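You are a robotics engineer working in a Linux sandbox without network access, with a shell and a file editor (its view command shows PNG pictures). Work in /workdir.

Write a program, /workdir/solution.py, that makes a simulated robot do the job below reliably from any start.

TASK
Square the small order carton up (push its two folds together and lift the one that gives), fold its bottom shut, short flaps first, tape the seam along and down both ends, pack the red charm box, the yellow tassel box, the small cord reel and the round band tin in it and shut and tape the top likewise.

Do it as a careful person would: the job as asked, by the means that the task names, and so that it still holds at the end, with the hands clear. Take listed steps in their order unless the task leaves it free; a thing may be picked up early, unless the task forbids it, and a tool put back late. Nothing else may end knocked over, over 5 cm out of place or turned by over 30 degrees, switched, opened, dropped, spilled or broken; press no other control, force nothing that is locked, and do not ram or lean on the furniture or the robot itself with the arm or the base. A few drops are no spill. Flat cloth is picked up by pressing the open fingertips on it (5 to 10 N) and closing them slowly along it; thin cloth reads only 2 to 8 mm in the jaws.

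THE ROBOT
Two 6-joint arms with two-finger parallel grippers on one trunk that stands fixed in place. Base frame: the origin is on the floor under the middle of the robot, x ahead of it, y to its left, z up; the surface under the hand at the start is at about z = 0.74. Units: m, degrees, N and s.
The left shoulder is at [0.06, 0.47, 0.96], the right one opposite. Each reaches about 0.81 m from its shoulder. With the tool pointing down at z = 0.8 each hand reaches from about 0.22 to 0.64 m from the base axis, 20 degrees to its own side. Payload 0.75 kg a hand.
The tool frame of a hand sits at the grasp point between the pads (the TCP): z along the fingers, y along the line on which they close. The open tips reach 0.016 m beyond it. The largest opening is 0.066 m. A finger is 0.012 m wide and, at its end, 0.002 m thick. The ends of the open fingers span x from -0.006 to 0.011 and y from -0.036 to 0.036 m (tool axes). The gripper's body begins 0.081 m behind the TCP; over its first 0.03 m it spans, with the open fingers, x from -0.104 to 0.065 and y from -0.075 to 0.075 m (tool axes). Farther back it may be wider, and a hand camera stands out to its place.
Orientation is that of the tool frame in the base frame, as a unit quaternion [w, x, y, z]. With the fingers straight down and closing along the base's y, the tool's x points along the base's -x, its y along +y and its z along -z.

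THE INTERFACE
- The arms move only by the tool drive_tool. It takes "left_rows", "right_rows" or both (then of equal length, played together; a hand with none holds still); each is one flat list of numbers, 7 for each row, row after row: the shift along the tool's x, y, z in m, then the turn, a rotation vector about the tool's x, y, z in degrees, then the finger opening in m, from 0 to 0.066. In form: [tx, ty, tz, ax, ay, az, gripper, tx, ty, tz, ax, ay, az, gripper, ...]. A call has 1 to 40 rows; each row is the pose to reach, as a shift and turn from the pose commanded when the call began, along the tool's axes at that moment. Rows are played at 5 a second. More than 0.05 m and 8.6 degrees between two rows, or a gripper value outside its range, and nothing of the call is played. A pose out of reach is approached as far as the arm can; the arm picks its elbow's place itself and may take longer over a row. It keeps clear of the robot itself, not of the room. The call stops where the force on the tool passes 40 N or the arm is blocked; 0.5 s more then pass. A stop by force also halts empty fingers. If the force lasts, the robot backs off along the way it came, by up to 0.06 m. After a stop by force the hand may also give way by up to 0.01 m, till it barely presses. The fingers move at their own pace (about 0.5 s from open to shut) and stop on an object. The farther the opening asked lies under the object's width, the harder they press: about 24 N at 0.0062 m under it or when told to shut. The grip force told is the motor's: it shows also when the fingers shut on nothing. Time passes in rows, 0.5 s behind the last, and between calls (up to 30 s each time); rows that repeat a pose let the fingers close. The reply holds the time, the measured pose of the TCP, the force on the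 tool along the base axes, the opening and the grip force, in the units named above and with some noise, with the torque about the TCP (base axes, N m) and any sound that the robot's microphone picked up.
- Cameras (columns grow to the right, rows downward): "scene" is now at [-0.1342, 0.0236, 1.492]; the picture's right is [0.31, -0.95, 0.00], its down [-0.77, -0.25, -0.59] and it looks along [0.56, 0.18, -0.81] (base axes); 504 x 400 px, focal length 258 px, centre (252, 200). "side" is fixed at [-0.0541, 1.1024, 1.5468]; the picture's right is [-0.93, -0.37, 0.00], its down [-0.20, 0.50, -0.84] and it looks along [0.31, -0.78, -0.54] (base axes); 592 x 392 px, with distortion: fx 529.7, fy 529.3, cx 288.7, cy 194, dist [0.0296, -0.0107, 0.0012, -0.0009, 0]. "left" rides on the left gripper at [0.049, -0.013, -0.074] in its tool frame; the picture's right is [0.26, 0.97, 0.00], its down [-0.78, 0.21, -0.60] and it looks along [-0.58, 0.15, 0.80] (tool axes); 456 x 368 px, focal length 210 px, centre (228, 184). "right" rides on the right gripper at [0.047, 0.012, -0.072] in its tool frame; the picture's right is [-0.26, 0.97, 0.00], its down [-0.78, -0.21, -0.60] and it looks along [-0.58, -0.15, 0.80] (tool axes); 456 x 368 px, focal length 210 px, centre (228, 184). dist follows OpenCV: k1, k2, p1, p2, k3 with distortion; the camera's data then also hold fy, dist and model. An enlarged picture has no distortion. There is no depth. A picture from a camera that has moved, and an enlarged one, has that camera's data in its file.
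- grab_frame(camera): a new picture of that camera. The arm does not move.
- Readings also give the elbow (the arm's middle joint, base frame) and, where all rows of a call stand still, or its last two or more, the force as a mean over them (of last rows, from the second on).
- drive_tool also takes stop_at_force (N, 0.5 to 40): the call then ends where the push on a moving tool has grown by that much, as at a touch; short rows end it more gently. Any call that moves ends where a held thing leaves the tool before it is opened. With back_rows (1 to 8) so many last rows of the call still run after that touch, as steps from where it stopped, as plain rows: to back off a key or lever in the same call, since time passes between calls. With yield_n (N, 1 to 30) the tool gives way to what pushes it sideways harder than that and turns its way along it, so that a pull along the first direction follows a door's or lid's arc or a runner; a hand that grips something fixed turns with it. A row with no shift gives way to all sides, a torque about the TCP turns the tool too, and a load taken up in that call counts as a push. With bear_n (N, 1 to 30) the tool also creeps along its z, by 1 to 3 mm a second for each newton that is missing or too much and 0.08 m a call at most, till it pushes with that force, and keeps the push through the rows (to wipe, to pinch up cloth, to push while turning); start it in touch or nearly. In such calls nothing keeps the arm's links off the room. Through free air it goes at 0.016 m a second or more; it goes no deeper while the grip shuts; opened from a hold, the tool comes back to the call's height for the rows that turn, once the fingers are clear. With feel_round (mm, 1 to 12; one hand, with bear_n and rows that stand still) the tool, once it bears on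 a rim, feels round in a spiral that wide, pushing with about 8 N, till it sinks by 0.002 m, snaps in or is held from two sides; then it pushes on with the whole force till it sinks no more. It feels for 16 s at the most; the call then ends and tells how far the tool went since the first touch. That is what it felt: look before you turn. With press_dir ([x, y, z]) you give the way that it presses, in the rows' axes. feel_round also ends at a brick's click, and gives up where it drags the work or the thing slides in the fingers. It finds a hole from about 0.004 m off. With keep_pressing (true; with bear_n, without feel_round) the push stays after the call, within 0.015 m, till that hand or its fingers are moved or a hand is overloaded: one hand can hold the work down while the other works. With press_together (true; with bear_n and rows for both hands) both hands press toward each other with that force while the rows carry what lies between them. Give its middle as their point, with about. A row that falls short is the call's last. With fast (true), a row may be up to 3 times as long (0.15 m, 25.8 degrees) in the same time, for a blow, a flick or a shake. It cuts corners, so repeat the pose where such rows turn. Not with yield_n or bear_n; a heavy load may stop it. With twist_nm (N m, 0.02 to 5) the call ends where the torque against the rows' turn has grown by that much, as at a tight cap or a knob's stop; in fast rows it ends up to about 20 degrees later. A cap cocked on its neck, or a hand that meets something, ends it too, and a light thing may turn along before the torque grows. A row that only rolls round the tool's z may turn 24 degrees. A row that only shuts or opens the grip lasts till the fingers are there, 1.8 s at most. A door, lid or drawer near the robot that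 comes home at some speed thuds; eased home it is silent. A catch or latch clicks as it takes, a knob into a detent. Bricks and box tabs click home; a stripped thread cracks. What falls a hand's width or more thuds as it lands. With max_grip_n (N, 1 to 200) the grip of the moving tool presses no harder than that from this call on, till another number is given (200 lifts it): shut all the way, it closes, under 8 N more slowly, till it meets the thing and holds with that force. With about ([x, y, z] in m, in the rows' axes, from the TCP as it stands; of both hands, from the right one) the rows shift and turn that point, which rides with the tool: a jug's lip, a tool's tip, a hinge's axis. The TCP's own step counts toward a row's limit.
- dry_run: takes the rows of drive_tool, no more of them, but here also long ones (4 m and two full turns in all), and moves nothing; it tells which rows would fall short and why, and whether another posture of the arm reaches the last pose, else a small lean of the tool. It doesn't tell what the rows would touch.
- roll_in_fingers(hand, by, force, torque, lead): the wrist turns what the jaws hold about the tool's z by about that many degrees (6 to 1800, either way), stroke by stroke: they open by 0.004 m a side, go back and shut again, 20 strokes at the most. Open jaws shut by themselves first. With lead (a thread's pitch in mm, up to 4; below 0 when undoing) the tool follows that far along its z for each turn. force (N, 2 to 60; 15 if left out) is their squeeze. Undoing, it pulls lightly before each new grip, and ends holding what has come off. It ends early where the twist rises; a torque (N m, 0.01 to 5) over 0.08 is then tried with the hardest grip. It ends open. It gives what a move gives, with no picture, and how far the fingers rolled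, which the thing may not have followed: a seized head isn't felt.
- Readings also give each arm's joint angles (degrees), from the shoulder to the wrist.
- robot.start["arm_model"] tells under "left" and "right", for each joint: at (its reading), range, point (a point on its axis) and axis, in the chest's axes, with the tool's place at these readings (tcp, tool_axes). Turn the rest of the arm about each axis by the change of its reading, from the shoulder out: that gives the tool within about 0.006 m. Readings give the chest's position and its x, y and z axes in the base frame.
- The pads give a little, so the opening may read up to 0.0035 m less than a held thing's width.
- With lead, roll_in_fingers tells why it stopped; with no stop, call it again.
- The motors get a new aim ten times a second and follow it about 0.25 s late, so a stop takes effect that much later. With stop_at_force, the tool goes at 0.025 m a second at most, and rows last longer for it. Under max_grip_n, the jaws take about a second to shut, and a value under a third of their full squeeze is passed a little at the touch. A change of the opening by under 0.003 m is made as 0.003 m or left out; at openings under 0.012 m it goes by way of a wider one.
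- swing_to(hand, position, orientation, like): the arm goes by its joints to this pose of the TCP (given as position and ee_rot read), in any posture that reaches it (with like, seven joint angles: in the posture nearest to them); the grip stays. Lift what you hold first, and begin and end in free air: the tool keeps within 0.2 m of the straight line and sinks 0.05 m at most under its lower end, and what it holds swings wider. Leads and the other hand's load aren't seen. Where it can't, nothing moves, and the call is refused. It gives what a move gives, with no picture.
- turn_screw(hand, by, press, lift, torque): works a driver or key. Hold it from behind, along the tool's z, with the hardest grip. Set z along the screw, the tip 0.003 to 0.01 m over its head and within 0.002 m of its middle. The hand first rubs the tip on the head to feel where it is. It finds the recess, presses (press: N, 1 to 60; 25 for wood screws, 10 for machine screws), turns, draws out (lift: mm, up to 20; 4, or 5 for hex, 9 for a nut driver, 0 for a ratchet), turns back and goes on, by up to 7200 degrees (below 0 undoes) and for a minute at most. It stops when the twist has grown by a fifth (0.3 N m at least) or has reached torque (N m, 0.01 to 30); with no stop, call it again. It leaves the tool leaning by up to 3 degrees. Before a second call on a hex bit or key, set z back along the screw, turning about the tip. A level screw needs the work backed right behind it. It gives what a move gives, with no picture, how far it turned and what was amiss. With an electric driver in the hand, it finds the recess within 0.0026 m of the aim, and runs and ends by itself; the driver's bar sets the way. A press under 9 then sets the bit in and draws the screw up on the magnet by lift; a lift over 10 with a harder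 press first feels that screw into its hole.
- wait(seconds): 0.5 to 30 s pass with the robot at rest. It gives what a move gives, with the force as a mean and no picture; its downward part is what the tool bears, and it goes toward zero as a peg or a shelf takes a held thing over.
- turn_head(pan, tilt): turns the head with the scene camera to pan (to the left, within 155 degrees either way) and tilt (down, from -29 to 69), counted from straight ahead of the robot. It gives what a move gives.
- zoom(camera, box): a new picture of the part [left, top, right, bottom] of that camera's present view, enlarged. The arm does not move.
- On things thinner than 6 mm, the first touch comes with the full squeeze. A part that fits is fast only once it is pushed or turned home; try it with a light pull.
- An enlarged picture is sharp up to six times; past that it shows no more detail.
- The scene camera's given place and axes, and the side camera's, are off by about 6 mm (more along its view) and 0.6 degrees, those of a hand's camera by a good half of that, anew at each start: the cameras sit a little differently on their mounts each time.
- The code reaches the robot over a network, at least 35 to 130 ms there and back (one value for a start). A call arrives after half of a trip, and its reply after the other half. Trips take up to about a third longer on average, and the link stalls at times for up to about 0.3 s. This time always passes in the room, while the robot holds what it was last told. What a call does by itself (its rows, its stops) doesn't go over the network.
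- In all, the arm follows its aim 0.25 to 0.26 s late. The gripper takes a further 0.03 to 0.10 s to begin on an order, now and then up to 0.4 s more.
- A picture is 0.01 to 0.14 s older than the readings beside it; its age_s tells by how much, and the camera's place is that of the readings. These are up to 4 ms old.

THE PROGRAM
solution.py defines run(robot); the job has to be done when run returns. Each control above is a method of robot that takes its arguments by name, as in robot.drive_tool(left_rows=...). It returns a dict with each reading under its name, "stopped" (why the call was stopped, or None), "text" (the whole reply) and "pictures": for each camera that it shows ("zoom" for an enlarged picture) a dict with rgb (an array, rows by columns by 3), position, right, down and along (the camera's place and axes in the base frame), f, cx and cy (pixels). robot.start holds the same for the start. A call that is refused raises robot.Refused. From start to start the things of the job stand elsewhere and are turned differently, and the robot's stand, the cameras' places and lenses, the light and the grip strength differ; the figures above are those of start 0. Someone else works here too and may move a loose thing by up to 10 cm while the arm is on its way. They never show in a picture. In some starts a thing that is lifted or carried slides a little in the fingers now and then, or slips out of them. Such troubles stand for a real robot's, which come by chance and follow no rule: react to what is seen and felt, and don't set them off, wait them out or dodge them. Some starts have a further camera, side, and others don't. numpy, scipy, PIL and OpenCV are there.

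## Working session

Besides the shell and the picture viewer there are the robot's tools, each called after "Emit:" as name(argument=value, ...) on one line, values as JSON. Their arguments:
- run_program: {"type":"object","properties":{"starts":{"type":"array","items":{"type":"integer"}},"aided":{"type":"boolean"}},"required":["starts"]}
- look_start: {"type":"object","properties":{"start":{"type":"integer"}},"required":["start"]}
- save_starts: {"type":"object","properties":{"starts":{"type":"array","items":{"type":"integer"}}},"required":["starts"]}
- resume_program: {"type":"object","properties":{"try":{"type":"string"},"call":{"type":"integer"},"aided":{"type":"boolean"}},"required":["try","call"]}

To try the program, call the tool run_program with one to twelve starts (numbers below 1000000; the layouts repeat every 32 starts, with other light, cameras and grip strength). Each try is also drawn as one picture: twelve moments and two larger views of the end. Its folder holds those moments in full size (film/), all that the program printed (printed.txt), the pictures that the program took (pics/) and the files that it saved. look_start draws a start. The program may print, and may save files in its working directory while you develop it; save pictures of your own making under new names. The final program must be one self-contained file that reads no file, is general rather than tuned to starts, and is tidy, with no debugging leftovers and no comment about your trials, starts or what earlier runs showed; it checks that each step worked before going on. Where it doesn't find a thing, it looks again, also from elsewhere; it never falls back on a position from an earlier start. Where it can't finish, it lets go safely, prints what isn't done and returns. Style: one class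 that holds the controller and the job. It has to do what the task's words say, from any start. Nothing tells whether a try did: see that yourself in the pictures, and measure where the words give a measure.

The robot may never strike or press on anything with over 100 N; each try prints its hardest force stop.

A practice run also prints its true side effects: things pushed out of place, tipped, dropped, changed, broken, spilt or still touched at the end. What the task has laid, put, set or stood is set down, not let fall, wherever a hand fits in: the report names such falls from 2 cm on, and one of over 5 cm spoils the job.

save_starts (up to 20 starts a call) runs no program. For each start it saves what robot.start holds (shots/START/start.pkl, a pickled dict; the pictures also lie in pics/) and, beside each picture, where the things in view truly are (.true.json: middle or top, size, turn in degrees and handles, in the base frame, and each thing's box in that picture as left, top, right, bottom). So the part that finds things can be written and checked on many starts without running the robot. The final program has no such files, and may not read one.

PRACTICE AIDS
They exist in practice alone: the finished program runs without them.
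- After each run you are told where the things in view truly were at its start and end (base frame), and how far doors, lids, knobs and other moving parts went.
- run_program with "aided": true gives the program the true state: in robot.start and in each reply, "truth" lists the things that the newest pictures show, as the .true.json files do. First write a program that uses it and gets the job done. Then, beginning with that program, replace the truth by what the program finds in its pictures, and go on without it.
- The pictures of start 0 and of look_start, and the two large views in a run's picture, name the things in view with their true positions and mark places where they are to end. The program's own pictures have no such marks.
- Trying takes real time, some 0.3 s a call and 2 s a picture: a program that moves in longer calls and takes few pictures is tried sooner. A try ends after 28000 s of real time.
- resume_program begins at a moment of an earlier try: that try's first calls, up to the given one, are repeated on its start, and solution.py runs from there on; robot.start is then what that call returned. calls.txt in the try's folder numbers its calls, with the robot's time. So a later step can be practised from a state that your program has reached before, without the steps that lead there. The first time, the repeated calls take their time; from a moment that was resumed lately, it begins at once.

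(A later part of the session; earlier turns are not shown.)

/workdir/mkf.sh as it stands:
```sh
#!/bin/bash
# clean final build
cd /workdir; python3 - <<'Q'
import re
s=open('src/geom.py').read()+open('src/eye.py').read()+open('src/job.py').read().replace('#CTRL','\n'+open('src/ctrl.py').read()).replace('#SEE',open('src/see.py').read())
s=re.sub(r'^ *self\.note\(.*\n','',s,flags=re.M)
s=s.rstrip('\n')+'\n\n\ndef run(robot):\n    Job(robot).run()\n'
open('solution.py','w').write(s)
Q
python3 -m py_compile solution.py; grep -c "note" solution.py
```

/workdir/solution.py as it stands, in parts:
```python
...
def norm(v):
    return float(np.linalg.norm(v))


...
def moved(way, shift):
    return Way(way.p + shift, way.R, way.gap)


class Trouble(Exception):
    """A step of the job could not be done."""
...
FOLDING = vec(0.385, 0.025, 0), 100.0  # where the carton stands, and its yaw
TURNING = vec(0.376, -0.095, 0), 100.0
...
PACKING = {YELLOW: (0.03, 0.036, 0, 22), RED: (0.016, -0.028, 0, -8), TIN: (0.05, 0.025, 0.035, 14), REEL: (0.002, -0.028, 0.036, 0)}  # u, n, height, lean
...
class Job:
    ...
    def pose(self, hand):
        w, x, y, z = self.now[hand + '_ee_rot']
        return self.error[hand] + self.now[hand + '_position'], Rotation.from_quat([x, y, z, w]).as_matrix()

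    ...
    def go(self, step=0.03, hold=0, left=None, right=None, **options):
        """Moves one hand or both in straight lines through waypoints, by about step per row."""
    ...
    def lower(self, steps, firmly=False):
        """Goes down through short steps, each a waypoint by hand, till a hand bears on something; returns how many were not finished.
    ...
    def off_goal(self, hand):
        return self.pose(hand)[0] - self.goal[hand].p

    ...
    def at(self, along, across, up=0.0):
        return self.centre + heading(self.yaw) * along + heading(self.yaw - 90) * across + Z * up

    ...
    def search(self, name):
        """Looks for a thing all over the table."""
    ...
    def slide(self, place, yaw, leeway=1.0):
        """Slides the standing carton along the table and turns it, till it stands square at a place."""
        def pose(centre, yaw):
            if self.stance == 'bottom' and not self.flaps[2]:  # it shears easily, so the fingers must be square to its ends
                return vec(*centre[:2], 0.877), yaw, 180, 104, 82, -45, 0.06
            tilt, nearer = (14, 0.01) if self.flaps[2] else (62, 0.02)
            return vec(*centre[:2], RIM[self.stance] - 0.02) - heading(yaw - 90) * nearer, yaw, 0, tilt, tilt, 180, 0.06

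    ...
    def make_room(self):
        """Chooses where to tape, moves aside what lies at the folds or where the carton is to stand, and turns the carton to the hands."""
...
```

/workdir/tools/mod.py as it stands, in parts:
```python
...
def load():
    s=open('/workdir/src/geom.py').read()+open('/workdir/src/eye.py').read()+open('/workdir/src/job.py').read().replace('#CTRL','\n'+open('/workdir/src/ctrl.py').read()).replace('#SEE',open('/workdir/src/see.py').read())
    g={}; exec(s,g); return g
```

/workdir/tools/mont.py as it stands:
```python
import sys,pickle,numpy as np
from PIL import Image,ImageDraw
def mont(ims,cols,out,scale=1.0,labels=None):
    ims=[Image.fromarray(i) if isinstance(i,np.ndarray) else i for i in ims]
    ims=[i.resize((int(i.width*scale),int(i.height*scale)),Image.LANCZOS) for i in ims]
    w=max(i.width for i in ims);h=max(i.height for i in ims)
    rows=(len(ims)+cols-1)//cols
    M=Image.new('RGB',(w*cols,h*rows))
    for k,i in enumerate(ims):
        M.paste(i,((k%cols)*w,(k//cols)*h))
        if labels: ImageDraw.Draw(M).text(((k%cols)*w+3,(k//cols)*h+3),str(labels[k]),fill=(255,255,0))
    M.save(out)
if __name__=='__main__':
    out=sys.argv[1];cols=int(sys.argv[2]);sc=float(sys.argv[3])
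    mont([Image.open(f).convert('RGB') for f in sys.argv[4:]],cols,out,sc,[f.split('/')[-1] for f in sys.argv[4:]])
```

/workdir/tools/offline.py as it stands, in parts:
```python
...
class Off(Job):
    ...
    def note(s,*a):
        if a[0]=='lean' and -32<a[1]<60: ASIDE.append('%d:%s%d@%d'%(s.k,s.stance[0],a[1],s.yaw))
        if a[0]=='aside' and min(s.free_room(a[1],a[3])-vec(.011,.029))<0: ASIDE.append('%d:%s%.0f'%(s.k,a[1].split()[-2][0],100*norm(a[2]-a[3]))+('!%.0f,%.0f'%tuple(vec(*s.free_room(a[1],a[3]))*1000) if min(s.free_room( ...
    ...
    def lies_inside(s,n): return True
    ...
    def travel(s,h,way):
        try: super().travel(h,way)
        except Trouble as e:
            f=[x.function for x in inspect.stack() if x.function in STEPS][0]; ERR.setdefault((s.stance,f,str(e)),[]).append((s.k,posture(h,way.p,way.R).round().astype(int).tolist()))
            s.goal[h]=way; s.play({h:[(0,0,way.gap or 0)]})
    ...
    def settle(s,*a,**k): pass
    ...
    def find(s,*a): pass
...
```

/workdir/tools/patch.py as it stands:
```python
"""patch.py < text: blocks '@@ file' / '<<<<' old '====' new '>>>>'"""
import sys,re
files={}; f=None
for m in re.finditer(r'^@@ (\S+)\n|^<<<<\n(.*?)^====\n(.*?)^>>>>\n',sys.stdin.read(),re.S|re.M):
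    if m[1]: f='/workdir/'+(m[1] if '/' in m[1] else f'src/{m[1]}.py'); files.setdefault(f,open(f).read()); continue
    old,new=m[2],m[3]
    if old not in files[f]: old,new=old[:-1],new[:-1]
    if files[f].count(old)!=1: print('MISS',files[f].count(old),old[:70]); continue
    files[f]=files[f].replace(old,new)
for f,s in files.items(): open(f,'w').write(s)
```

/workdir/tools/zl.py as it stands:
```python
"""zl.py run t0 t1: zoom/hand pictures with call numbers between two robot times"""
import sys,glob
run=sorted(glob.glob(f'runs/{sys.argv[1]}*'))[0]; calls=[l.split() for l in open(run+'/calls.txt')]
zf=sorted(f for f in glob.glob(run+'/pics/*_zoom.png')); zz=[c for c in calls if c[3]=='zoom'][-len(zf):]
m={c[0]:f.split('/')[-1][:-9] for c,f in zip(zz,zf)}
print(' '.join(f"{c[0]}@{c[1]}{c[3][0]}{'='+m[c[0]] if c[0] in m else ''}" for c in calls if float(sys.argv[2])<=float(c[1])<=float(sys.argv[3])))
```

View /workdir/view/a.png

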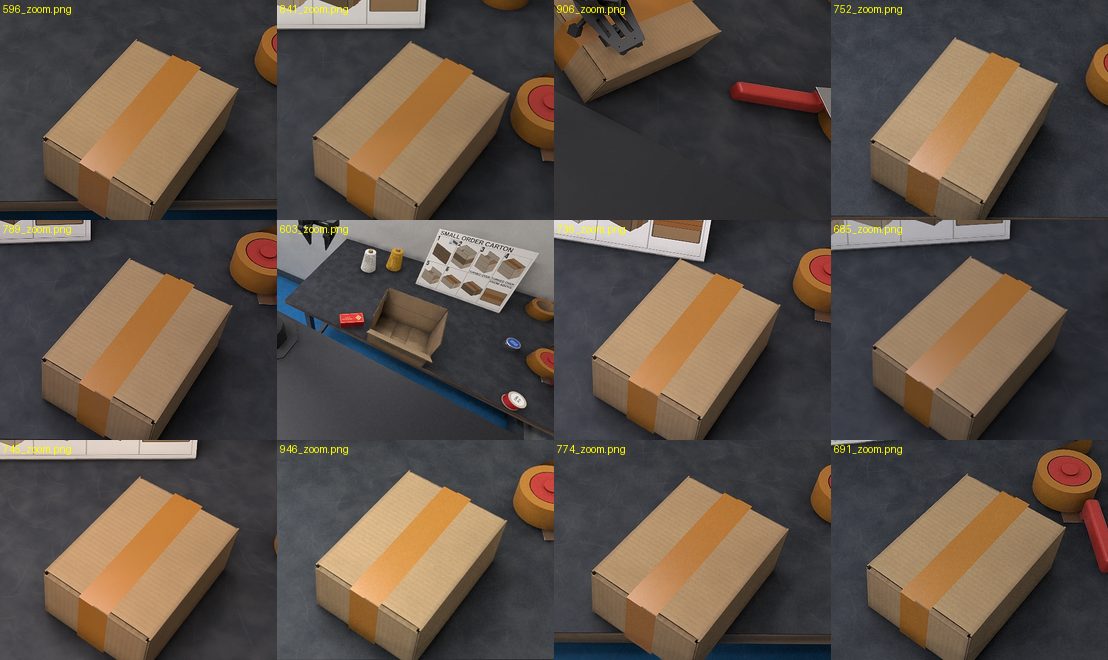

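```bash
cd /workdir; python3 tools/patch.py <<'P'
@@ job
<<<<
            if self.off_goal('left')[2] > 0.005:  #
====
            if self.off_goal('left')[2] > 0.008:  #
>>>>
<<<<
        for name in PACKING:
            if self.failures:
====
        for name in [name for name in PACKING if name in self.things]:
            if self.failures:
>>>>
<<<<
        if self.failures and not self.search(name) and self.lies_inside(name):
            self.things.pop(name, None)
            return
====
        if self.failures and not self.search(name):
            if self.lies_inside(name):
                self.things.pop(name, None)
                return
            if self.failures > 1:  # it may lie hidden behind the carton
                self.slide(*TURNING)
                self.find(name)
                self.make_room()
        if self.failures > 1 or norm((self.centre - TURNING[0])[:2]) < 0.05:
            self.slide(*FOLDING, 2.6)
>>>>
<<<<
        self.travel(hand, above)
        self.go(step=0.02, **{hand: moved(way, 0.04 * Z)})
        self.settle(hand)
        self.lower([{hand: moved(way, up * Z)} for up in np.linspace(0.026, -0.002, 5)], firmly=True)
====
        self.travel(hand, above)
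        for _ in range(3):
            self.go(step=0.02, **{hand: moved(way, 0.04 * Z)})
            if self.off_goal(hand)[2] < 0.011:
                self.settle(hand)
            self.lower([{hand: moved(way, up * Z)} for up in np.linspace(0.026, -0.002, 5)], firmly=True)
            if self.pose(hand)[0][2] - way.p[2] < 0.028:
                break
            self.go(step=0.02, **{hand: above})  # it has landed on something, so it is not let go yet
            way = moved(way, self.at(-0.01, -0.006 * np.sign(across)) - self.centre)
        else:
            raise Trouble(f'the {name} does not go down into the carton')
>>>>
P
./mkf.sh; python3 -m py_compile solution.py && echo compiled; grep -c "note(" solution.py; python3 tools/zl.py 104_start156 928 962; N=14 timeout 40 python3 tools/offline.py 0 2>&1 | tail -3
```

```text
0
compiled
0
523@928.6d 524@931.0d 525@932.5w 526@934.6d 527@934.7z=580 528@940.3d 529@941.5d 530@943.7d 531@944.5d 532@945.3d 533@946.5d 534@947.9d 535@950.9d 536@954.5d 537@954.6z=591 538@954.7z=592 539@959.3d 540@959.4g 541@960.5d 542@961.2d 543@961.3g
0 TROUBLE the carton gave way instead of its short flaps ['fold_short_flaps'] bottom

l:pick r tape=3(0)
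```

```bash
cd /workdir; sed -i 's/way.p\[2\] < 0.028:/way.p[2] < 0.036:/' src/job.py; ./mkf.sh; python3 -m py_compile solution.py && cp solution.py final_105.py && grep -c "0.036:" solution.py
```

```text
0
1
```

Emit:
run_program(starts=[159,160,161,162,163,164,165,166,167,168])

```text
start 159: the program ran to its end; ended at 1091 s after 585 calls; force stops 0; side effects: none; picture: runs/106_start159/film.png
truly, at the start (base frame, m): small order carton middle [0.404, 0.063, 0.742], turned -84.0 degrees; red charm box middle [0.375, 0.298, 0.758], turned 52.0 degrees; small order carton inside top [0.359, 0.058, 0.828], turned -84.0 degrees; yellow tassel box middle [0.553, 0.326, 0.756], turned 67.0 degrees; small cord reel middle [0.308, -0.314, 0.759], turned -66.0 degrees; round band tin middle [0.494, -0.25, 0.755], turned 6.0 degrees; small order carton back bottom flap middle [0.329, -0.116, 0.752], turned to 0.0 degrees (shut 90.0, open 0.0); small order carton back wall middle [0.423, -0.106, 0.752], turned to 178.0 degrees (shut 90.0, open 0.0); small order carton back top flap middle [0.516, -0.095, 0.752], turned to 0.0 degrees (shut 90.0, open 0.0); small order carton left bottom flap middle [0.31, 0.088, 0.749], turned to 0.0 degrees (shut 90.0, open 0.0); small order carton front bottom flap middle [0.31, 0.053, 0.742], turned to 0.0 degrees (shut 90.0, open 0.0); small order carton left wall middle [0.4, 0.098, 0.749], turned to 2.0 degrees (shut 90.0, open 0.0); small order carton left top flap middle [0.489, 0.108, 0.749], turned to 0.0 degrees (shut 90.0, open 0.0); small order carton front top flap middle [0.497, 0.074, 0.742], turned to 0.0 degrees (shut 90.0, open 0.0); red tape gun middle [0.529, -0.402, 0.769], turned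 -8.0 degrees
truly, at the end (base frame, m): small order carton middle [0.425, -0.066, 0.792], turned -41.0 degrees; red charm box middle [0.33, -0.139, 0.764], turned -40.0 degrees; small order carton inside top [0.368, -0.131, 0.748], turned -41.0 degrees; yellow tassel box middle [0.377, -0.068, 0.763], turned -43.0 degrees; small cord reel middle [0.355, -0.156, 0.8], turned -1.0 degrees; round band tin middle [0.345, -0.083, 0.79], turned 38.0 degrees; small order carton back top flap middle [0.341, -0.166, 0.843], turned to 90.2 degrees (shut 90.0, open 0.0); small order carton right top flap middle [0.428, -0.184, 0.835], turned to 95.8 degrees (shut 90.0, open 0.0); small order carton back wall middle [0.313, -0.198, 0.792], turned to 91.0 degrees (shut 90.0, open 0.0); small order carton right wall middle [0.461, -0.212, 0.792], turned to 89.0 degrees (shut 90.0, open 0.0); red tape gun middle [0.529, -0.403, 0.769], turned -8.0 degrees; small order carton front top flap middle [0.397, -0.098, 0.843], turned to 90.3 degrees (shut 90.0, open 0.0); small order carton left top flap middle [0.31, -0.079, 0.839], turned to 90.1 degrees (shut 90.0, open 0.0); small order carton back bottom flap middle [0.341, -0.166, 0.742], turned to 90.0 degrees (shut 90.0, open 0.0)
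truly, parts that move: small order carton back bottom flap turns from 90 (shut) to 0 (open) degrees: 0 at the start, 0 to 90.5 on the way, 90 at the end; small order carton back wall turns from 90 (shut) to 0 (open) degrees: 178 at the start, 45 to 178 on the way, 91 at the end; small order carton back top flap turns from 90 (shut) to 0 (open) degrees: 0 at the start, -75.9 to 90.5 on the way, 90.2 at the end; small order carton left bottom flap turns from 90 (shut) to 0 (open) degrees: 0 at the start, 0 to 159.8 on the way, 89.7 at the end; small order carton front bottom flap turns from 90 (shut) to 0 (open) degrees: 0 at the start, 0 to 90.6 on the way, 90 at the end; small order carton left wall turns from 90 (shut) to 0 (open) degrees: 2 at the start, 2 to 135 on the way, 89 at the end; small order carton left top flap turns from 90 (shut) to 0 (open) degrees: 0 at the start, 0 to 104.7 on the way, 90.1 at the end; small order carton front top flap turns from 90 (shut) to 0 (open) degrees: 0 at the start, -12.7 to 90.3 on the way, 90.3 at the end
Trying again to pack the round band tin, because the round band tin is not in the hand.

start 160: the program ran to its end; ended at 1194 s after 678 calls; force stops 0; side effects: none; picture: runs/106_start160/film.png
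truly, at the start (base frame, m): small order carton middle [0.432, 0.135, 0.742], turned -90.0 degrees; red charm box middle [0.384, 0.394, 0.758], turned -149.0 degrees; small order carton inside top [0.387, 0.135, 0.828], turned -90.0 degrees; yellow tassel box middle [0.562, 0.394, 0.756], turned 148.0 degrees; small cord reel middle [0.285, -0.196, 0.759], turned 19.0 degrees; round band tin middle [0.524, -0.213, 0.755], turned 101.0 degrees; small order carton back bottom flap middle [0.338, -0.035, 0.752], turned to 0.0 degrees (shut 90.0, open 0.0); small order carton back wall middle [0.432, -0.035, 0.752], turned to 178.0 degrees (shut 90.0, open 0.0); small order carton front bottom flap middle [0.338, 0.135, 0.742], turned to 0.0 degrees (shut 90.0, open 0.0); small order carton back top flap middle [0.526, -0.035, 0.752], turned to 0.0 degrees (shut 90.0, open 0.0); small order carton left bottom flap middle [0.342, 0.17, 0.749], turned to 0.0 degrees (shut 90.0, open 0.0); small order carton left wall middle [0.432, 0.17, 0.749], turned to 2.0 degrees (shut 90.0, open 0.0); small order carton front top flap middle [0.526, 0.135, 0.742], turned to 0.0 degrees (shut 90.0, open 0.0); small order carton left top flap middle [0.522, 0.17, 0.749], turned to 0.0 degrees (shut 90.0, open 0.0); red tape gun middle [0.461, -0.338, 0.769], turned 5.0 degrees
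truly, at the end (base frame, m): small order carton middle [0.435, -0.056, 0.792], turned -40.0 degrees; red charm box middle [0.354, -0.143, 0.765], turned 140.0 degrees; small order carton inside top [0.38, -0.123, 0.748], turned -40.0 degrees; yellow tassel box middle [0.397, -0.073, 0.763], turned -39.0 degrees; small cord reel middle [0.361, -0.147, 0.802], turned 49.0 degrees; round band tin middle [0.36, -0.065, 0.794], turned -82.0 degrees; small order carton back top flap middle [0.352, -0.157, 0.846], turned to 86.7 degrees (shut 90.0, open 0.0); small order carton right top flap middle [0.441, -0.173, 0.836], turned to 94.1 degrees (shut 90.0, open 0.0); small order carton back wall middle [0.325, -0.19, 0.792], turned to 90.2 degrees (shut 90.0, open 0.0); red tape gun middle [0.469, -0.346, 0.769], turned -4.0 degrees; small order carton right wall middle [0.474, -0.201, 0.792], turned to 89.8 degrees (shut 90.0, open 0.0); small order carton front top flap middle [0.408, -0.089, 0.845], turned to 87.6 degrees (shut 90.0, open 0.0); small order carton left top flap middle [0.32, -0.073, 0.839], turned to 89.6 degrees (shut 90.0, open 0.0)
truly, parts that move: small order carton back bottom flap turns from 90 (shut) to 0 (open) degrees: 0 at the start, 0 to 90.5 on the way, 90 at the end; small order carton back wall turns from 90 (shut) to 0 (open) degrees: 178 at the start, 45 to 178 on the way, 90.2 at the end; small order carton front bottom flap turns from 90 (shut) to 0 (open) degrees: 0 at the start, 0 to 90.8 on the way, 90 at the end; small order carton back top flap turns from 90 (shut) to 0 (open) degrees: 0 at the start, -79.9 to 90.2 on the way, 86.7 at the end; small order carton left bottom flap turns from 90 (shut) to 0 (open) degrees: 0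 at the start, 0 to 151 on the way, 89.7 at the end; small order carton left wall turns from 90 (shut) to 0 (open) degrees: 2 at the start, 2 to 135 on the way, 89.8 at the end; small order carton front top flap turns from 90 (shut) to 0 (open) degrees: 0 at the start, -12.2 to 90.3 on the way, 87.6 at the end; small order carton left top flap turns from 90 (shut) to 0 (open) degrees: 0 at the start, 0 to 109.5 on the way, 89.6 at the end
Trying again to pack the red charm box, because the red charm box is not in the hand.
Trying again to tape the top, because the tape gun is not in the hand.

start 161: the program ran to its end; ended at 1395 s after 795 calls; force stops 0; side effects: none; picture: runs/106_start161/film.png
truly, at the start (base frame, m): small order carton middle [0.382, 0.135, 0.742], turned -90.0 degrees; red charm box middle [0.344, 0.331, 0.758], turned 79.0 degrees; small order carton inside top [0.337, 0.135, 0.828], turned -90.0 degrees; yellow tassel box middle [0.461, 0.319, 0.756], turned 41.0 degrees; small cord reel middle [0.291, -0.211, 0.759], turned 142.0 degrees; round band tin middle [0.402, -0.225, 0.755], turned -90.0 degrees; small order carton back wall middle [0.382, -0.035, 0.752], turned to 178.0 degrees (shut 90.0, open 0.0); small order carton back bottom flap middle [0.288, -0.035, 0.752], turned to 0.0 degrees (shut 90.0, open 0.0); small order carton back top flap middle [0.476, -0.035, 0.752], turned to 0.0 degrees (shut 90.0, open 0.0); small order carton left wall middle [0.382, 0.17, 0.749], turned to 2.0 degrees (shut 90.0, open 0.0); small order carton front bottom flap middle [0.288, 0.135, 0.742], turned to 0.0 degrees (shut 90.0, open 0.0); small order carton left bottom flap middle [0.292, 0.17, 0.749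], turned to 0.0 degrees (shut 90.0, open 0.0); small order carton left top flap middle [0.472, 0.17, 0.749], turned to 0.0 degrees (shut 90.0, open 0.0); small order carton front top flap middle [0.476, 0.135, 0.742], turned to 0.0 degrees (shut 90.0, open 0.0); red tape gun middle [0.411, -0.338, 0.769], turned 5.0 degrees; white yarn cone middle [0.657, 0.55, 0.807], turned 90.0 degrees
truly, at the end (base frame, m): small order carton middle [0.415, -0.044, 0.792], turned -36.0 degrees; red charm box middle [0.333, -0.137, 0.765], turned -28.0 degrees; small order carton inside top [0.364, -0.114, 0.748], turned -36.0 degrees; yellow tassel box middle [0.372, -0.056, 0.763], turned 142.0 degrees; small cord reel middle [0.336, -0.138, 0.802], turned -179.0 degrees; round band tin middle [0.298, -0.073, 0.774], turned -23.0 degrees; small order carton back top flap middle [0.341, -0.151, 0.843], turned to 90.2 degrees (shut 90.0, open 0.0); red tape gun middle [0.419, -0.343, 0.769], turned -1.0 degrees; small order carton right top flap middle [0.429, -0.161, 0.838], turned to 92.1 degrees (shut 90.0, open 0.0); small order carton back wall middle [0.316, -0.186, 0.792], turned to 91.0 degrees (shut 90.0, open 0.0); small order carton right wall middle [0.464, -0.186, 0.792], turned to 89.0 degrees (shut 90.0, open 0.0); small order carton front top flap middle [0.39, -0.079, 0.843], turned to 90.3 degrees (shut 90.0, open 0.0); small order carton left top flap middle [0.302, -0.068, 0.839], turned to 90.1 degrees (shut 90.0, open 0.0)
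truly, parts that move: small order carton back wall turns from 90 (shut) to 0 (open) degrees: 178 at the start, 45 to 178 on the way, 91 at the end; small order carton back bottom flap turns from 90 (shut) to 0 (open) degrees: 0 at the start, 0 to 90.5 on the way, 90 at the end; small order carton back top flap turns from 90 (shut) to 0 (open) degrees: 0 at the start, -76.7 to 90.3 on the way, 90.2 at the end; small order carton left wall turns from 90 (shut) to 0 (open) degrees: 2 at the start, 2 to 135 on the way, 89 at the end; small order carton front bottom flap turns from 90 (shut) to 0 (open) degrees: 0 at the start, 0 to 90.8 on the way, 90 at the end; small order carton left bottom flap turns from 90 (shut) to 0 (open) degrees: 0 at the start, 0 to 157.2 on the way, 89.7 at the end; small order carton left top flap turns from 90 (shut) to 0 (open) degrees: 0 at the start, 0 to 108.5 on the way, 90.1 at the end; small order carton front top flap turns from 90 (shut) to 0 (open) degrees: 0 at the start, -11.6 to 90.3 on the way, 90.3 at the end
Trying again to pack the round band tin, because the round band tin is not in the hand.
Trying again to pack the small cord reel, because the small cord reel is not in the hand.
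Trying again to fold the far top flap, because the far flap did not fold.

start 162: the program ran to its end; ended at 1228 s after 679 calls; force stops 0; side effects: none; picture: runs/106_start162/film.png
truly, at the start (base frame, m): small order carton middle [0.464, 0.158, 0.742], turned -92.0 degrees; red charm box middle [0.38, 0.356, 0.758], turned -53.0 degrees; small order carton inside top [0.419, 0.16, 0.828], turned -92.0 degrees; yellow tassel box middle [0.57, 0.349, 0.756], turned 171.0 degrees; small cord reel middle [0.293, -0.185, 0.759], turned -68.0 degrees; round band tin middle [0.53, -0.217, 0.755], turned -103.0 degrees; small order carton back bottom flap middle [0.366, -0.009, 0.752], turned to 0.0 degrees (shut 90.0, open 0.0); small order carton right bottom flap middle [0.369, -0.044, 0.745], turned to -0.0 degrees (shut 90.0, open 0.0); small order carton back wall middle [0.459, -0.011, 0.752], turned to 178.0 degrees (shut 90.0, open 0.0); small order carton right wall middle [0.458, -0.047, 0.745], turned to 2.0 degrees (shut 90.0, open 0.0); small order carton left wall middle [0.465, 0.194, 0.749], turned to 2.0 degrees (shut 90.0, open 0.0); small order carton front bottom flap middle [0.37, 0.161, 0.742], turned to 0.0 degrees (shut 90.0, open 0.0); small order carton left bottom flap middle [0.375, 0.196, 0.749], turned to 0.0 degrees (shut 90.0, open 0.0); small order carton left top flap middle [0.555, 0.191, 0.749], turned to 0.0 degrees (shut 90.0, open 0.0); small order carton back top flap middle [0.553, -0.014, 0.752], turned to 0.0 degrees (shut 90.0, open 0.0); small order carton right top flap middle [0.548, -0.049, 0.745], turned to -0.0 degrees (shut 90.0, open 0.0)
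truly, at the end (base frame, m): small order carton middle [0.436, -0.058, 0.792], turned -40.0 degrees; red charm box middle [0.35, -0.137, 0.764], turned 142.0 degrees; small order carton inside top [0.381, -0.125, 0.748], turned -40.0 degrees; yellow tassel box middle [0.386, -0.076, 0.763], turned 144.0 degrees; small cord reel middle [0.352, -0.145, 0.801], turned -21.0 degrees; round band tin middle [0.372, -0.085, 0.794], turned -10.0 degrees; small order carton back top flap middle [0.356, -0.161, 0.843], turned to 90.2 degrees (shut 90.0, open 0.0); small order carton right top flap middle [0.443, -0.177, 0.835], turned to 95.4 degrees (shut 90.0, open 0.0); small order carton back wall middle [0.328, -0.194, 0.792], turned to 91.1 degrees (shut 90.0, open 0.0); small order carton right wall middle [0.476, -0.204, 0.792], turned to 88.9 degrees (shut 90.0, open 0.0); red tape gun middle [0.524, -0.371, 0.769], turned -1.0 degrees; small order carton front top flap middle [0.409, -0.092, 0.843], turned to 90.3 degrees (shut 90.0, open 0.0); small order carton left top flap middle [0.322, -0.076, 0.839], turned to 90.0 degrees (shut 90.0, open 0.0); small order carton back bottom flap middle [0.356, -0.161, 0.742], turned to 90.0 degrees (shut 90.0, open 0.0)
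truly, parts that move: small order carton back bottom flap turns from 90 (shut) to 0 (open) degrees: 0 at the start, -2 to 90.4 on the way, 90 at the end; small order carton right bottom flap turns from 90 (shut) to 0 (open) degrees: -0 at the start, -0 to 155.8 on the way, 89.7 at the end; small order carton back wall turns from 90 (shut) to 0 (open) degrees: 178 at the start, 45 to 178 on the way, 91.1 at the end; small order carton right wall turns from 90 (shut) to 0 (open) degrees: 2 at the start, 2 to 135 on the way, 88.9 at the end; small order carton left wall turns from 90 (shut) to 0 (open) degrees: 2 at the start, 2 to 135 on the way, 88.9 at the end; small order carton front bottom flap turns from 90 (shut) to 0 (open) degrees: 0 at the start, -1.5 to 90.6 on the way, 90 at the end; small order carton left bottom flap turns from 90 (shut) to 0 (open) degrees: 0 at the start, 0 to 158.8 on the way, 89.7 at the end; small order carton left top flap turns from 90 (shut) to 0 (open) degrees: 0 at the start, -1.2 to 101.1 on the way, 90 at the end
Trying again to fold the far bottom flap, because the far flap did not fold.

start 163: the program ran to its end; ended at 1148 s after 601 calls; force stops 0; side effects: none; picture: runs/106_start163/film.png
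truly, at the start (base frame, m): small order carton middle [0.482, 0.085, 0.742], turned -90.0 degrees; red charm box middle [0.385, 0.302, 0.758], turned 31.0 degrees; small order carton inside top [0.437, 0.085, 0.828], turned -90.0 degrees; yellow tassel box middle [0.58, 0.335, 0.756], turned -119.0 degrees; small cord reel middle [0.578, -0.247, 0.759], turned -15.0 degrees; round band tin middle [0.444, -0.256, 0.755], turned 23.0 degrees; small order carton left bottom flap middle [0.392, 0.12, 0.749], turned to 0.0 degrees (shut 90.0, open 0.0); small order carton front bottom flap middle [0.388, 0.085, 0.742], turned to 0.0 degrees (shut 90.0, open 0.0); small order carton back bottom flap middle [0.388, -0.085, 0.752], turned to 0.0 degrees (shut 90.0, open 0.0); small order carton left wall middle [0.482, 0.12, 0.749], turned to 2.0 degrees (shut 90.0, open 0.0); small order carton back wall middle [0.482, -0.085, 0.752], turned to 178.0 degrees (shut 90.0, open 0.0); small order carton left top flap middle [0.572, 0.12, 0.749], turned to 0.0 degrees (shut 90.0, open 0.0); small order carton front top flap middle [0.576, 0.085, 0.742], turned to 0.0 degrees (shut 90.0, open 0.0); small order carton back top flap middle [0.576, -0.085, 0.752], turned to 0.0 degrees (shut 90.0, open 0.0); red tape gun middle [0.511, -0.388, 0.769], turned 5.0 degrees
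truly, at the end (base frame, m): small order carton middle [0.434, -0.054, 0.792], turned -40.0 degrees; red charm box middle [0.354, -0.147, 0.765], turned -36.0 degrees; small order carton inside top [0.379, -0.121, 0.748], turned -40.0 degrees; yellow tassel box middle [0.382, -0.08, 0.763], turned -35.0 degrees; small cord reel middle [0.356, -0.141, 0.802], turned 88.0 degrees; round band tin middle [0.349, -0.066, 0.794], turned 110.0 degrees; small order carton back top flap middle [0.353, -0.157, 0.843], turned to 90.2 degrees (shut 90.0, open 0.0); small order carton right top flap middle [0.44, -0.173, 0.834], turned to 96.4 degrees (shut 90.0, open 0.0); small order carton back wall middle [0.326, -0.19, 0.792], turned to 91.1 degrees (shut 90.0, open 0.0); red tape gun middle [0.518, -0.395, 0.769], turned -6.0 degrees; small order carton right wall middle [0.474, -0.2, 0.792], turned to 88.9 degrees (shut 90.0, open 0.0); small order carton front top flap middle [0.407, -0.088, 0.843], turned to 90.3 degrees (shut 90.0, open 0.0); small order carton left top flap middle [0.32, -0.071, 0.839], turned to 90.0 degrees (shut 90.0, open 0.0)
truly, parts that move: small order carton left bottom flap turns from 90 (shut) to 0 (open) degrees: 0 at the start, 0 to 155.3 on the way, 89.7 at the end; small order carton front bottom flap turns from 90 (shut) to 0 (open) degrees: 0 at the start, 0 to 90.4 on the way, 90 at the end; small order carton back bottom flap turns from 90 (shut) to 0 (open) degrees: 0 at the start, 0 to 90.4 on the way, 90 at the end; small order carton left wall turns from 90 (shut) to 0 (open) degrees: 2 at the start, 2 to 135 on the way, 88.9 at the end; small order carton back wall turns from 90 (shut) to 0 (open) degrees: 178 at the start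, 45 to 178 on the way, 91.1 at the end; small order carton left top flap turns from 90 (shut) to 0 (open) degrees: 0 at the start, 0 to 104.6 on the way, 90 at the end; small order carton front top flap turns from 90 (shut) to 0 (open) degrees: 0 at the start, -13.7 to 90.3 on the way, 90.3 at the end; small order carton back top flap turns from 90 (shut) to 0 (open) degrees: 0 at the start, -79.7 to 90.5 on the way, 90.2 at the end

start 164: the program ran to its end; ended at 1196 s after 651 calls; force stops 0; side effects: none; picture: runs/106_start164/film.png
truly, at the start (base frame, m): small order carton middle [0.303, 0.155, 0.742], turned -82.0 degrees; red charm box middle [0.31, 0.366, 0.758], turned 0.0 degrees; small order carton inside top [0.259, 0.149, 0.828], turned -82.0 degrees; yellow tassel box middle [0.541, 0.375, 0.756], turned -102.0 degrees; small cord reel middle [0.362, -0.2, 0.759], turned 77.0 degrees; round band tin middle [0.509, -0.179, 0.755], turned -79.0 degrees; small order carton back wall middle [0.325, -0.014, 0.752], turned to 178.0 degrees (shut 90.0, open 0.0); small order carton back bottom flap middle [0.232, -0.026, 0.752], turned to 0.0 degrees (shut 90.0, open 0.0); small order carton back top flap middle [0.418, -0.001, 0.752], turned to 0.0 degrees (shut 90.0, open 0.0); small order carton front bottom flap middle [0.21, 0.142, 0.742], turned to 0.0 degrees (shut 90.0, open 0.0); small order carton left wall middle [0.298, 0.189, 0.749], turned to 2.0 degrees (shut 90.0, open 0.0); small order carton left bottom flap middle [0.209, 0.177, 0.749], turned to 0.0 degrees (shut 90.0, open 0.0); small order carton front top flap middle [0.396, 0.167, 0.742], turned to 0.0 degrees (shut 90.0, open 0.0); small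 order carton left top flap middle [0.387, 0.201, 0.749], turned to 0.0 degrees (shut 90.0, open 0.0); white yarn cone middle [0.657, 0.55, 0.807], turned 90.0 degrees; gold yarn cone middle [0.747, 0.42, 0.807], turned 90.0 degrees
truly, at the end (base frame, m): small order carton middle [0.436, -0.052, 0.792], turned -40.0 degrees; red charm box middle [0.347, -0.135, 0.765], turned -40.0 degrees; small order carton inside top [0.38, -0.119, 0.748], turned -40.0 degrees; yellow tassel box middle [0.395, -0.055, 0.763], turned 142.0 degrees; small cord reel middle [0.359, -0.142, 0.802], turned 147.0 degrees; round band tin middle [0.372, -0.084, 0.787], turned 9.0 degrees; small order carton back top flap middle [0.355, -0.154, 0.843], turned to 90.2 degrees (shut 90.0, open 0.0); red tape gun middle [0.441, -0.367, 0.769], turned -8.0 degrees; small order carton right top flap middle [0.441, -0.171, 0.835], turned to 95.2 degrees (shut 90.0, open 0.0); small order carton back wall middle [0.327, -0.187, 0.792], turned to 91.1 degrees (shut 90.0, open 0.0); small order carton right wall middle [0.475, -0.198, 0.792], turned to 88.9 degrees (shut 90.0, open 0.0); small order carton front top flap middle [0.409, -0.085, 0.843], turned to 90.3 degrees (shut 90.0, open 0.0); small order carton left top flap middle [0.322, -0.069, 0.839], turned to 90.0 degrees (shut 90.0, open 0.0)
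truly, parts that move: small order carton back wall turns from 90 (shut) to 0 (open) degrees: 178 at the start, 45 to 178 on the way, 91.1 at the end; small order carton back bottom flap turns from 90 (shut) to 0 (open) degrees: 0 at the start, -2.7 to 90.5 on the way, 90 at the end; small order carton back top flap turns from 90 (shut) to 0 (open) degrees: 0 at the start, -78.6 to 90.4 on the way, 90.2 at the end; small order carton front bottom flap turns from 90 (shut) to 0 (open) degrees: 0 at the start, -1.7 to 90.7 on the way, 90 at the end; small order carton left wall turns from 90 (shut) to 0 (open) degrees: 2 at the start, 2 to 135 on the way, 88.9 at the end; small order carton left bottom flap turns from 90 (shut) to 0 (open) degrees: 0 at the start, 0 to 157.8 on the way, 89.7 at the end; small order carton front top flap turns from 90 (shut) to 0 (open) degrees: 0 at the start, -13.3 to 90.3 on the way, 90.3 at the end; small order carton left top flap turns from 90 (shut) to 0 (open) degrees: 0 at the start, 0 to 102.1 on the way, 90 at the end
Trying again to square the carton, because the carton lay too far under the robot's platform to open.

start 165: the program ran to its end; ended at 1102 s after 598 calls; force stops 0; side effects: none; picture: runs/106_start165/film.png
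truly, at the start (base frame, m): small order carton middle [0.432, 0.035, 0.742], turned -90.0 degrees; red charm box middle [0.51, 0.212, 0.758], turned 163.0 degrees; small order carton inside top [0.387, 0.035, 0.828], turned -90.0 degrees; yellow tassel box middle [0.428, 0.364, 0.756], turned 176.0 degrees; small cord reel middle [0.357, -0.335, 0.759], turned -90.0 degrees; round band tin middle [0.553, -0.308, 0.755], turned -155.0 degrees; small order carton left bottom flap middle [0.342, 0.07, 0.749], turned to 0.0 degrees (shut 90.0, open 0.0); small order carton left wall middle [0.432, 0.07, 0.749], turned to 2.0 degrees (shut 90.0, open 0.0); small order carton back bottom flap middle [0.338, -0.135, 0.752], turned to 0.0 degrees (shut 90.0, open 0.0); small order carton front bottom flap middle [0.338, 0.035, 0.742], turned to 0.0 degrees (shut 90.0, open 0.0); small order carton back wall middle [0.432, -0.135, 0.752], turned to 178.0 degrees (shut 90.0, open 0.0); small order carton left top flap middle [0.522, 0.07, 0.749], turned to 0.0 degrees (shut 90.0, open 0.0); small order carton front top flap middle [0.526, 0.035, 0.742], turned to 0.0 degrees (shut 90.0, open 0.0); small order carton back top flap middle [0.526, -0.135, 0.752], turned to 0.0 degrees (shut 90.0, open 0.0); red tape gun middle [0.461, -0.438, 0.769], turned 5.0 degrees
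truly, at the end (base frame, m): small order carton middle [0.435, -0.056, 0.792], turned -39.0 degrees; red charm box middle [0.353, -0.137, 0.765], turned 145.0 degrees; small order carton inside top [0.381, -0.123, 0.748], turned -39.0 degrees; yellow tassel box middle [0.385, -0.069, 0.763], turned -34.0 degrees; small cord reel middle [0.37, -0.142, 0.802], turned 34.0 degrees; small order carton back top flap middle [0.35, -0.154, 0.843], turned to 90.2 degrees (shut 90.0, open 0.0); red tape gun middle [0.45, -0.426, 0.769], turned 15.0 degrees; small order carton right top flap middle [0.441, -0.171, 0.833], turned to 97.7 degrees (shut 90.0, open 0.0); small order carton back wall middle [0.322, -0.188, 0.792], turned to 88.6 degrees (shut 90.0, open 0.0); small order carton right wall middle [0.473, -0.199, 0.792], turned to 91.4 degrees (shut 90.0, open 0.0); small order carton front top flap middle [0.408, -0.089, 0.843], turned to 90.3 degrees (shut 90.0, open 0.0); small order carton left top flap middle [0.317, -0.073, 0.839], turned to 90.0 degrees (shut 90.0, open 0.0)
truly, parts that move: small order carton left bottom flap turns from 90 (shut) to 0 (open) degrees: 0 at the start, 0 to 157.2 on the way, 89.7 at the end; small order carton left wall turns from 90 (shut) to 0 (open) degrees: 2 at the start, 2 to 135 on the way, 91.4 at the end; small order carton back bottom flap turns from 90 (shut) to 0 (open) degrees: 0 at the start, 0 to 90.5 on the way, 90 at the end; small order carton front bottom flap turns from 90 (shut) to 0 (open) degrees: 0 at the start, 0 to 90.6 on the way, 90 at the end; small order carton back wall turns from 90 (shut) to 0 (open) degrees: 178 at the start, 45 to 178 on the way, 88.6 at the end; small order carton left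 top flap turns from 90 (shut) to 0 (open) degrees: 0 at the start, 0 to 109.4 on the way, 90 at the end; small order carton front top flap turns from 90 (shut) to 0 (open) degrees: 0 at the start, -13.9 to 90.3 on the way, 90.3 at the end; small order carton back top flap turns from 90 (shut) to 0 (open) degrees: 0 at the start, -76 to 90.9 on the way, 90.2 at the end

start 166: the program ran to its end; ended at 1199 s after 776 calls; force stops 0; side effects: none; picture: runs/106_start166/film.png
truly, at the start (base frame, m): small order carton middle [0.466, -0.043, 0.742], turned -82.0 degrees; red charm box middle [0.368, 0.224, 0.758], turned 154.0 degrees; small order carton inside top [0.422, -0.049, 0.828], turned -82.0 degrees; yellow tassel box middle [0.508, 0.327, 0.756], turned 67.0 degrees; small cord reel middle [0.324, -0.385, 0.759], turned 87.0 degrees; round band tin middle [0.577, -0.363, 0.755], turned -115.0 degrees; small order carton back bottom flap middle [0.397, -0.224, 0.752], turned to 0.0 degrees (shut 90.0, open 0.0); small order carton back wall middle [0.49, -0.211, 0.752], turned to 178.0 degrees (shut 90.0, open 0.0); small order carton front bottom flap middle [0.373, -0.056, 0.742], turned to 0.0 degrees (shut 90.0, open 0.0); small order carton left bottom flap middle [0.372, -0.02, 0.749], turned to 0.0 degrees (shut 90.0, open 0.0); small order carton back top flap middle [0.582, -0.198, 0.752], turned to 0.0 degrees (shut 90.0, open 0.0); small order carton left wall middle [0.461, -0.008, 0.749], turned to 2.0 degrees (shut 90.0, open 0.0); small order carton front top flap middle [0.559, -0.03, 0.742], turned to 0.0 degrees (shut 90.0, open 0.0); small order carton left top flap middle [0.551, 0.004, 0.749],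 turned to 0.0 degrees (shut 90.0, open 0.0); red tape gun middle [0.506, -0.508, 0.769], turned -6.0 degrees; carton leaflet middle [0.773, -0.053, 0.873], turned -93.0 degrees
truly, at the end (base frame, m): small order carton middle [0.507, -0.119, 0.793], turned -103.0 degrees; red charm box middle [0.399, -0.077, 0.764], turned -108.0 degrees; small order carton inside top [0.422, -0.1, 0.748], turned -103.0 degrees; yellow tassel box middle [0.476, -0.081, 0.763], turned -108.0 degrees; small cord reel middle [0.324, -0.385, 0.759], turned 87.0 degrees; round band tin middle [0.642, -0.048, 0.755], turned -25.0 degrees; small order carton right top flap middle [0.395, -0.222, 0.882], turned to 0.0 degrees (shut 90.0, open 0.0); small order carton right wall middle [0.395, -0.222, 0.792], turned to 87.7 degrees (shut 90.0, open 0.0); small order carton back top flap middle [0.306, -0.08, 0.873], turned to -45.4 degrees (shut 90.0, open 0.0); small order carton front top flap middle [0.508, -0.119, 0.886], turned to -1.3 degrees (shut 90.0, open 0.0); red tape gun middle [0.507, -0.508, 0.769], turned 1.0 degrees; small order carton right bottom flap middle [0.403, -0.179, 0.746], turned to 89.7 degrees (shut 90.0, open 0.0)
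truly, parts that move: small order carton back bottom flap turns from 90 (shut) to 0 (open) degrees: 0 at the start, 0 to 90.4 on the way, 89.9 at the end; small order carton back wall turns from 90 (shut) to 0 (open) degrees: 178 at the start, 45 to 178 on the way, 92.3 at the end; small order carton front bottom flap turns from 90 (shut) to 0 (open) degrees: 0 at the start, 0 to 90.5 on the way, 89.9 at the end; small order carton left bottom flap turns from 90 (shut) to 0 (open) degrees: 0 at the start, 0 to 157.9 on the way, 89.7 at the end; small order carton back top flap turns from 90 (shut) to 0 (open) degrees: 0 at the start, -79.3 to 3.5 on the way, -45.4 at the end; small order carton left wall turns from 90 (shut) to 0 (open) degrees: 2 at the start, 2 to 135 on the way, 87.7 at the end; small order carton front top flap turns from 90 (shut) to 0 (open) degrees: 0 at the start, -12.7 to 3.1 on the way, -1.3 at the end; small order carton left top flap turns from 90 (shut) to 0 (open) degrees: 0 at the start, 0 to 0 on the way, -0 at the end
Trying again to pack the round band tin, because the round band tin is not in the hand.
Trying again to pack the round band tin, because the round band tin is not to be found.
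Trying again to pack the round band tin, because the round band tin is not to be found.
Trying again to pack the round band tin, because the round band tin is not to be found.
Trying again to pack the round band tin, because the round band tin is not to be found.
Trying again to pack the round band tin, because the round band tin is not to be found.
Trying again to pack the round band tin, because the round band tin is not to be found.
Stopped because the round band tin is not to be found. Not done: pack the round band tin; pack the small cord reel; fold the short top flaps; fold the near top flap; fold the far top flap; tape the top.

start 167: the program ran to its end; ended at 1082 s after 569 calls; force stops 0; side effects: none; picture: runs/106_start167/film.png
truly, at the start (base frame, m): red charm box middle [0.346, 0.265, 0.758], turned 111.0 degrees; small order carton inside top [0.347, -0.008, 0.828], turned -74.0 degrees; yellow tassel box middle [0.56, 0.217, 0.756], turned 19.0 degrees; small cord reel middle [0.323, -0.343, 0.759], turned -84.0 degrees; round band tin middle [0.443, -0.345, 0.755], turned -13.0 degrees; small order carton back bottom flap middle [0.347, -0.185, 0.752], turned to 0.0 degrees (shut 90.0, open 0.0); small order carton left bottom flap middle [0.293, 0.013, 0.749], turned to 0.0 degrees (shut 90.0, open 0.0); small order carton back wall middle [0.437, -0.159, 0.752], turned to 178.0 degrees (shut 90.0, open 0.0); small order carton right wall middle [0.447, -0.193, 0.745], turned to 2.0 degrees (shut 90.0, open 0.0); small order carton left wall middle [0.38, 0.038, 0.749], turned to 2.0 degrees (shut 90.0, open 0.0); small order carton front bottom flap middle [0.299, -0.022, 0.742], turned to 0.0 degrees (shut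 90.0, open 0.0); small order carton back top flap middle [0.527, -0.133, 0.752], turned to 0.0 degrees (shut 90.0, open 0.0); small order carton right top flap middle [0.533, -0.167, 0.745], turned to -0.0 degrees (shut 90.0, open 0.0); small order carton left top flap middle [0.466, 0.063, 0.749], turned to 0.0 degrees (shut 90.0, open 0.0); small order carton front top flap middle [0.479, 0.031, 0.742], turned to 0.0 degrees (shut 90.0, open 0.0); carton leaflet middle [0.71, -0.103, 0.873], turned -86.0 degrees
truly, at the end (base frame, m): small order carton middle [0.442, -0.05, 0.792], turned -40.0 degrees; red charm box middle [0.356, -0.142, 0.765], turned -41.0 degrees; small order carton inside top [0.386, -0.117, 0.748], turned -40.0 degrees; yellow tassel box middle [0.391, -0.076, 0.763], turned 140.0 degrees; small cord reel middle [0.364, -0.136, 0.802], turned -3.0 degrees; round band tin middle [0.359, -0.066, 0.794], turned 77.0 degrees; small order carton back top flap middle [0.359, -0.151, 0.843], turned to 89.8 degrees (shut 90.0, open 0.0); small order carton right top flap middle [0.446, -0.168, 0.836], turned to 93.5 degrees (shut 90.0, open 0.0); small order carton back wall middle [0.331, -0.184, 0.792], turned to 90.6 degrees (shut 90.0, open 0.0); small order carton right wall middle [0.479, -0.196, 0.792], turned to 89.4 degrees (shut 90.0, open 0.0); small order carton front top flap middle [0.414, -0.083, 0.843], turned to 90.3 degrees (shut 90.0, open 0.0); small order carton left top flap middle [0.326, -0.066, 0.839], turned to 90.0 degrees (shut 90.0, open 0.0)
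truly, parts that move: small order carton back bottom flap turns from 90 (shut) to 0 (open) degrees: 0 at the start, 0 to 90.4 on the way, 90 at the end; small order carton left bottom flap turns from 90 (shut) to 0 (open) degrees: 0 at the start, 0 to 151.9 on the way, 89.7 at the end; small order carton back wall turns from 90 (shut) to 0 (open) degrees: 178 at the start, 45 to 178 on the way, 90.6 at the end; small order carton right wall turns from 90 (shut) to 0 (open) degrees: 2 at the start, 2 to 135 on the way, 89.4 at the end; small order carton left wall turns from 90 (shut) to 0 (open) degrees: 2 at the start, 2 to 135 on the way, 89.4 at the end; small order carton front bottom flap turns from 90 (shut) to 0 (open) degrees: 0 at the start, 0 to 90.3 on the way, 90 at the end; small order carton back top flap turns from 90 (shut) to 0 (open) degrees: 0 at the start, -76.9 to 90.4 on the way, 89.8 at the end; small order carton right top flap turns from 90 (shut) to 0 (open) degrees: -0 at the start, -0 to 155.7 on the way, 93.5 at the end

start 168: the program ran to its end; ended at 1085 s after 588 calls; force stops 0; side effects: none; picture: runs/106_start168/film.png
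truly, at the start (base frame, m): small order carton middle [0.427, 0.079, 0.742], turned -89.0 degrees; red charm box middle [0.369, 0.318, 0.758], turned 68.0 degrees; small order carton inside top [0.382, 0.079, 0.828], turned -89.0 degrees; yellow tassel box middle [0.529, 0.276, 0.756], turned -175.0 degrees; small cord reel middle [0.635, -0.319, 0.759], turned -107.0 degrees; round band tin middle [0.403, -0.295, 0.755], turned -64.0 degrees; small order carton back bottom flap middle [0.335, -0.092, 0.752], turned to 0.0 degrees (shut 90.0, open 0.0); small order carton back wall middle [0.428, -0.091, 0.752], turned to 178.0 degrees (shut 90.0, open 0.0); small order carton front bottom flap middle [0.333, 0.078, 0.742], turned to 0.0 degrees (shut 90.0, open 0.0); small order carton back top flap middle [0.522, -0.09, 0.752], turned to 0.0 degrees (shut 90.0, open 0.0); small order carton left bottom flap middle [0.336, 0.113, 0.749], turned to 0.0 degrees (shut 90.0, open 0.0); small order carton left wall middle [0.426, 0.114, 0.749], turned to 2.0 degrees (shut 90.0, open 0.0); small order carton left top flap middle [0.516, 0.115, 0.749], turned to 0.0 degrees (shut 90.0, open 0.0); small order carton front top flap middle [0.52, 0.08, 0.742], turned to 0.0 degrees (shut 90.0, open 0.0); white yarn cone middle [0.707, 0.45, 0.807], turned 90.0 degrees; red tape gun middle [0.444, -0.443, 0.769], turned 2.0 degrees
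truly, at the end (base frame, m): small order carton middle [0.428, -0.052, 0.792], turned -41.0 degrees; red charm box middle [0.346, -0.142, 0.765], turned -39.0 degrees; small order carton inside top [0.372, -0.118, 0.748], turned -41.0 degrees; yellow tassel box middle [0.387, -0.076, 0.763], turned -46.0 degrees; small cord reel middle [0.35, -0.137, 0.802], turned 19.0 degrees; round band tin middle [0.333, -0.066, 0.792], turned -43.0 degrees; small order carton back top flap middle [0.346, -0.153, 0.843], turned to 90.2 degrees (shut 90.0, open 0.0); small order carton right top flap middle [0.433, -0.171, 0.837], turned to 92.6 degrees (shut 90.0, open 0.0); red tape gun middle [0.451, -0.451, 0.769], turned -11.0 degrees; small order carton back wall middle [0.318, -0.186, 0.792], turned to 91.1 degrees (shut 90.0, open 0.0); small order carton right wall middle [0.466, -0.198, 0.792], turned to 88.9 degrees (shut 90.0, open 0.0); small order carton front top flap middle [0.4, -0.085, 0.843], turned to 90.3 degrees (shut 90.0, open 0.0); small order carton left top flap middle [0.314, -0.067, 0.839], turned to 90.0 degrees (shut 90.0, open 0.0)
truly, parts that move: small order carton back bottom flap turns from 90 (shut) to 0 (open) degrees: 0 at the start, 0 to 90.4 on the way, 90 at the end; small order carton back wall turns from 90 (shut) to 0 (open) degrees: 178 at the start, 45 to 178 on the way, 91.1 at the end; small order carton front bottom flap turns from 90 (shut) to 0 (open) degrees: 0 at the start, 0 to 90.1 on the way, 90 at the end; small order carton back top flap turns from 90 (shut) to 0 (open) degrees: 0 at the start, -78.9 to 90.4 on the way, 90.2 at the end; small order carton left bottom flap turns from 90 (shut) to 0 (open) degrees: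 0 at the start, 0 to 153.6 on the way, 89.7 at the end; small order carton left wall turns from 90 (shut) to 0 (open) degrees: 2 at the start, 2 to 135 on the way, 88.9 at the end; small order carton left top flap turns from 90 (shut) to 0 (open) degrees: 0 at the start, 0 to 107.8 on the way, 90 at the end; small order carton front top flap turns from 90 (shut) to 0 (open) degrees: 0 at the start, -13.1 to 90.3 on the way, 90.3 at the end
```

```bash
cd /workdir; cmp solution.py final_105.py && echo same; grep -c "note(\|truth\|pickle" solution.py; python3 - <<'E'
import glob,json,subprocess,cv2,numpy as np
def n(f): return int(f.split('/')[-1].split('_')[0])
rows=[]
for s in (159,160,161,162,163,164,165,167,168):
    d=f'runs/106_start{s}/pics/'
    Z=sorted(glob.glob(d+'*_zoom.png'),key=n); R=sorted(glob.glob(d+'*_right.png'),key=n)
    close=[f for f in Z if 980<json.load(open(f[:-3]+'json'))['f']<1250 and n(f)>250]
    def frac(f):
        a=cv2.imread(f).astype(int); b,g,r=a[...,0],a[...,1],a[...,2]
        return ((r>b+25)&(g>b+8)).mean(), ((r>1.9*g)&(r>90)).sum(), ((r>110)&(g>100)&(b<.4*g)).sum()
    packed=[f for f in close if frac(f)[0]>.3 and frac(f)[1]>600 and frac(f)[2]>600 and n(f)<n(Z[-1])-100 and abs(json.load(open(f[:-3]+'json'))['f']-1050)<60]
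    bottom=[f for f in Z if 1150<json.load(open(f[:-3]+'json'))['f']<1260 and n(f)<n(Z[-1])-200 and n(f)>200 and frac(f)[0]>.3]
    b=bottom[-1] if bottom else Z[0]
    far=min(R,key=lambda f:(n(f)<n(b),abs(n(f)-n(b))))
    ims=[cv2.resize(cv2.imread(f),(200,159),interpolation=cv2.INTER_AREA) for f in (b,far,packed[-1] if packed else Z[0],Z[-1],R[-1])]
    cv2.putText(ims[0],str(s),(2,14),0,.5,(0,255,255),1); rows.append(np.hstack(ims))
cv2.imwrite('view/a.png',np.vstack(rows))
E
python3 tools/mont.py view/b.png 2 1 $(ls runs/106_start160/pics/*_zoom.png | sort -V | tail -1) $(ls runs/106_start160/pics/*_right.png | sort -V | tail -1)
```

```text
same
0
```

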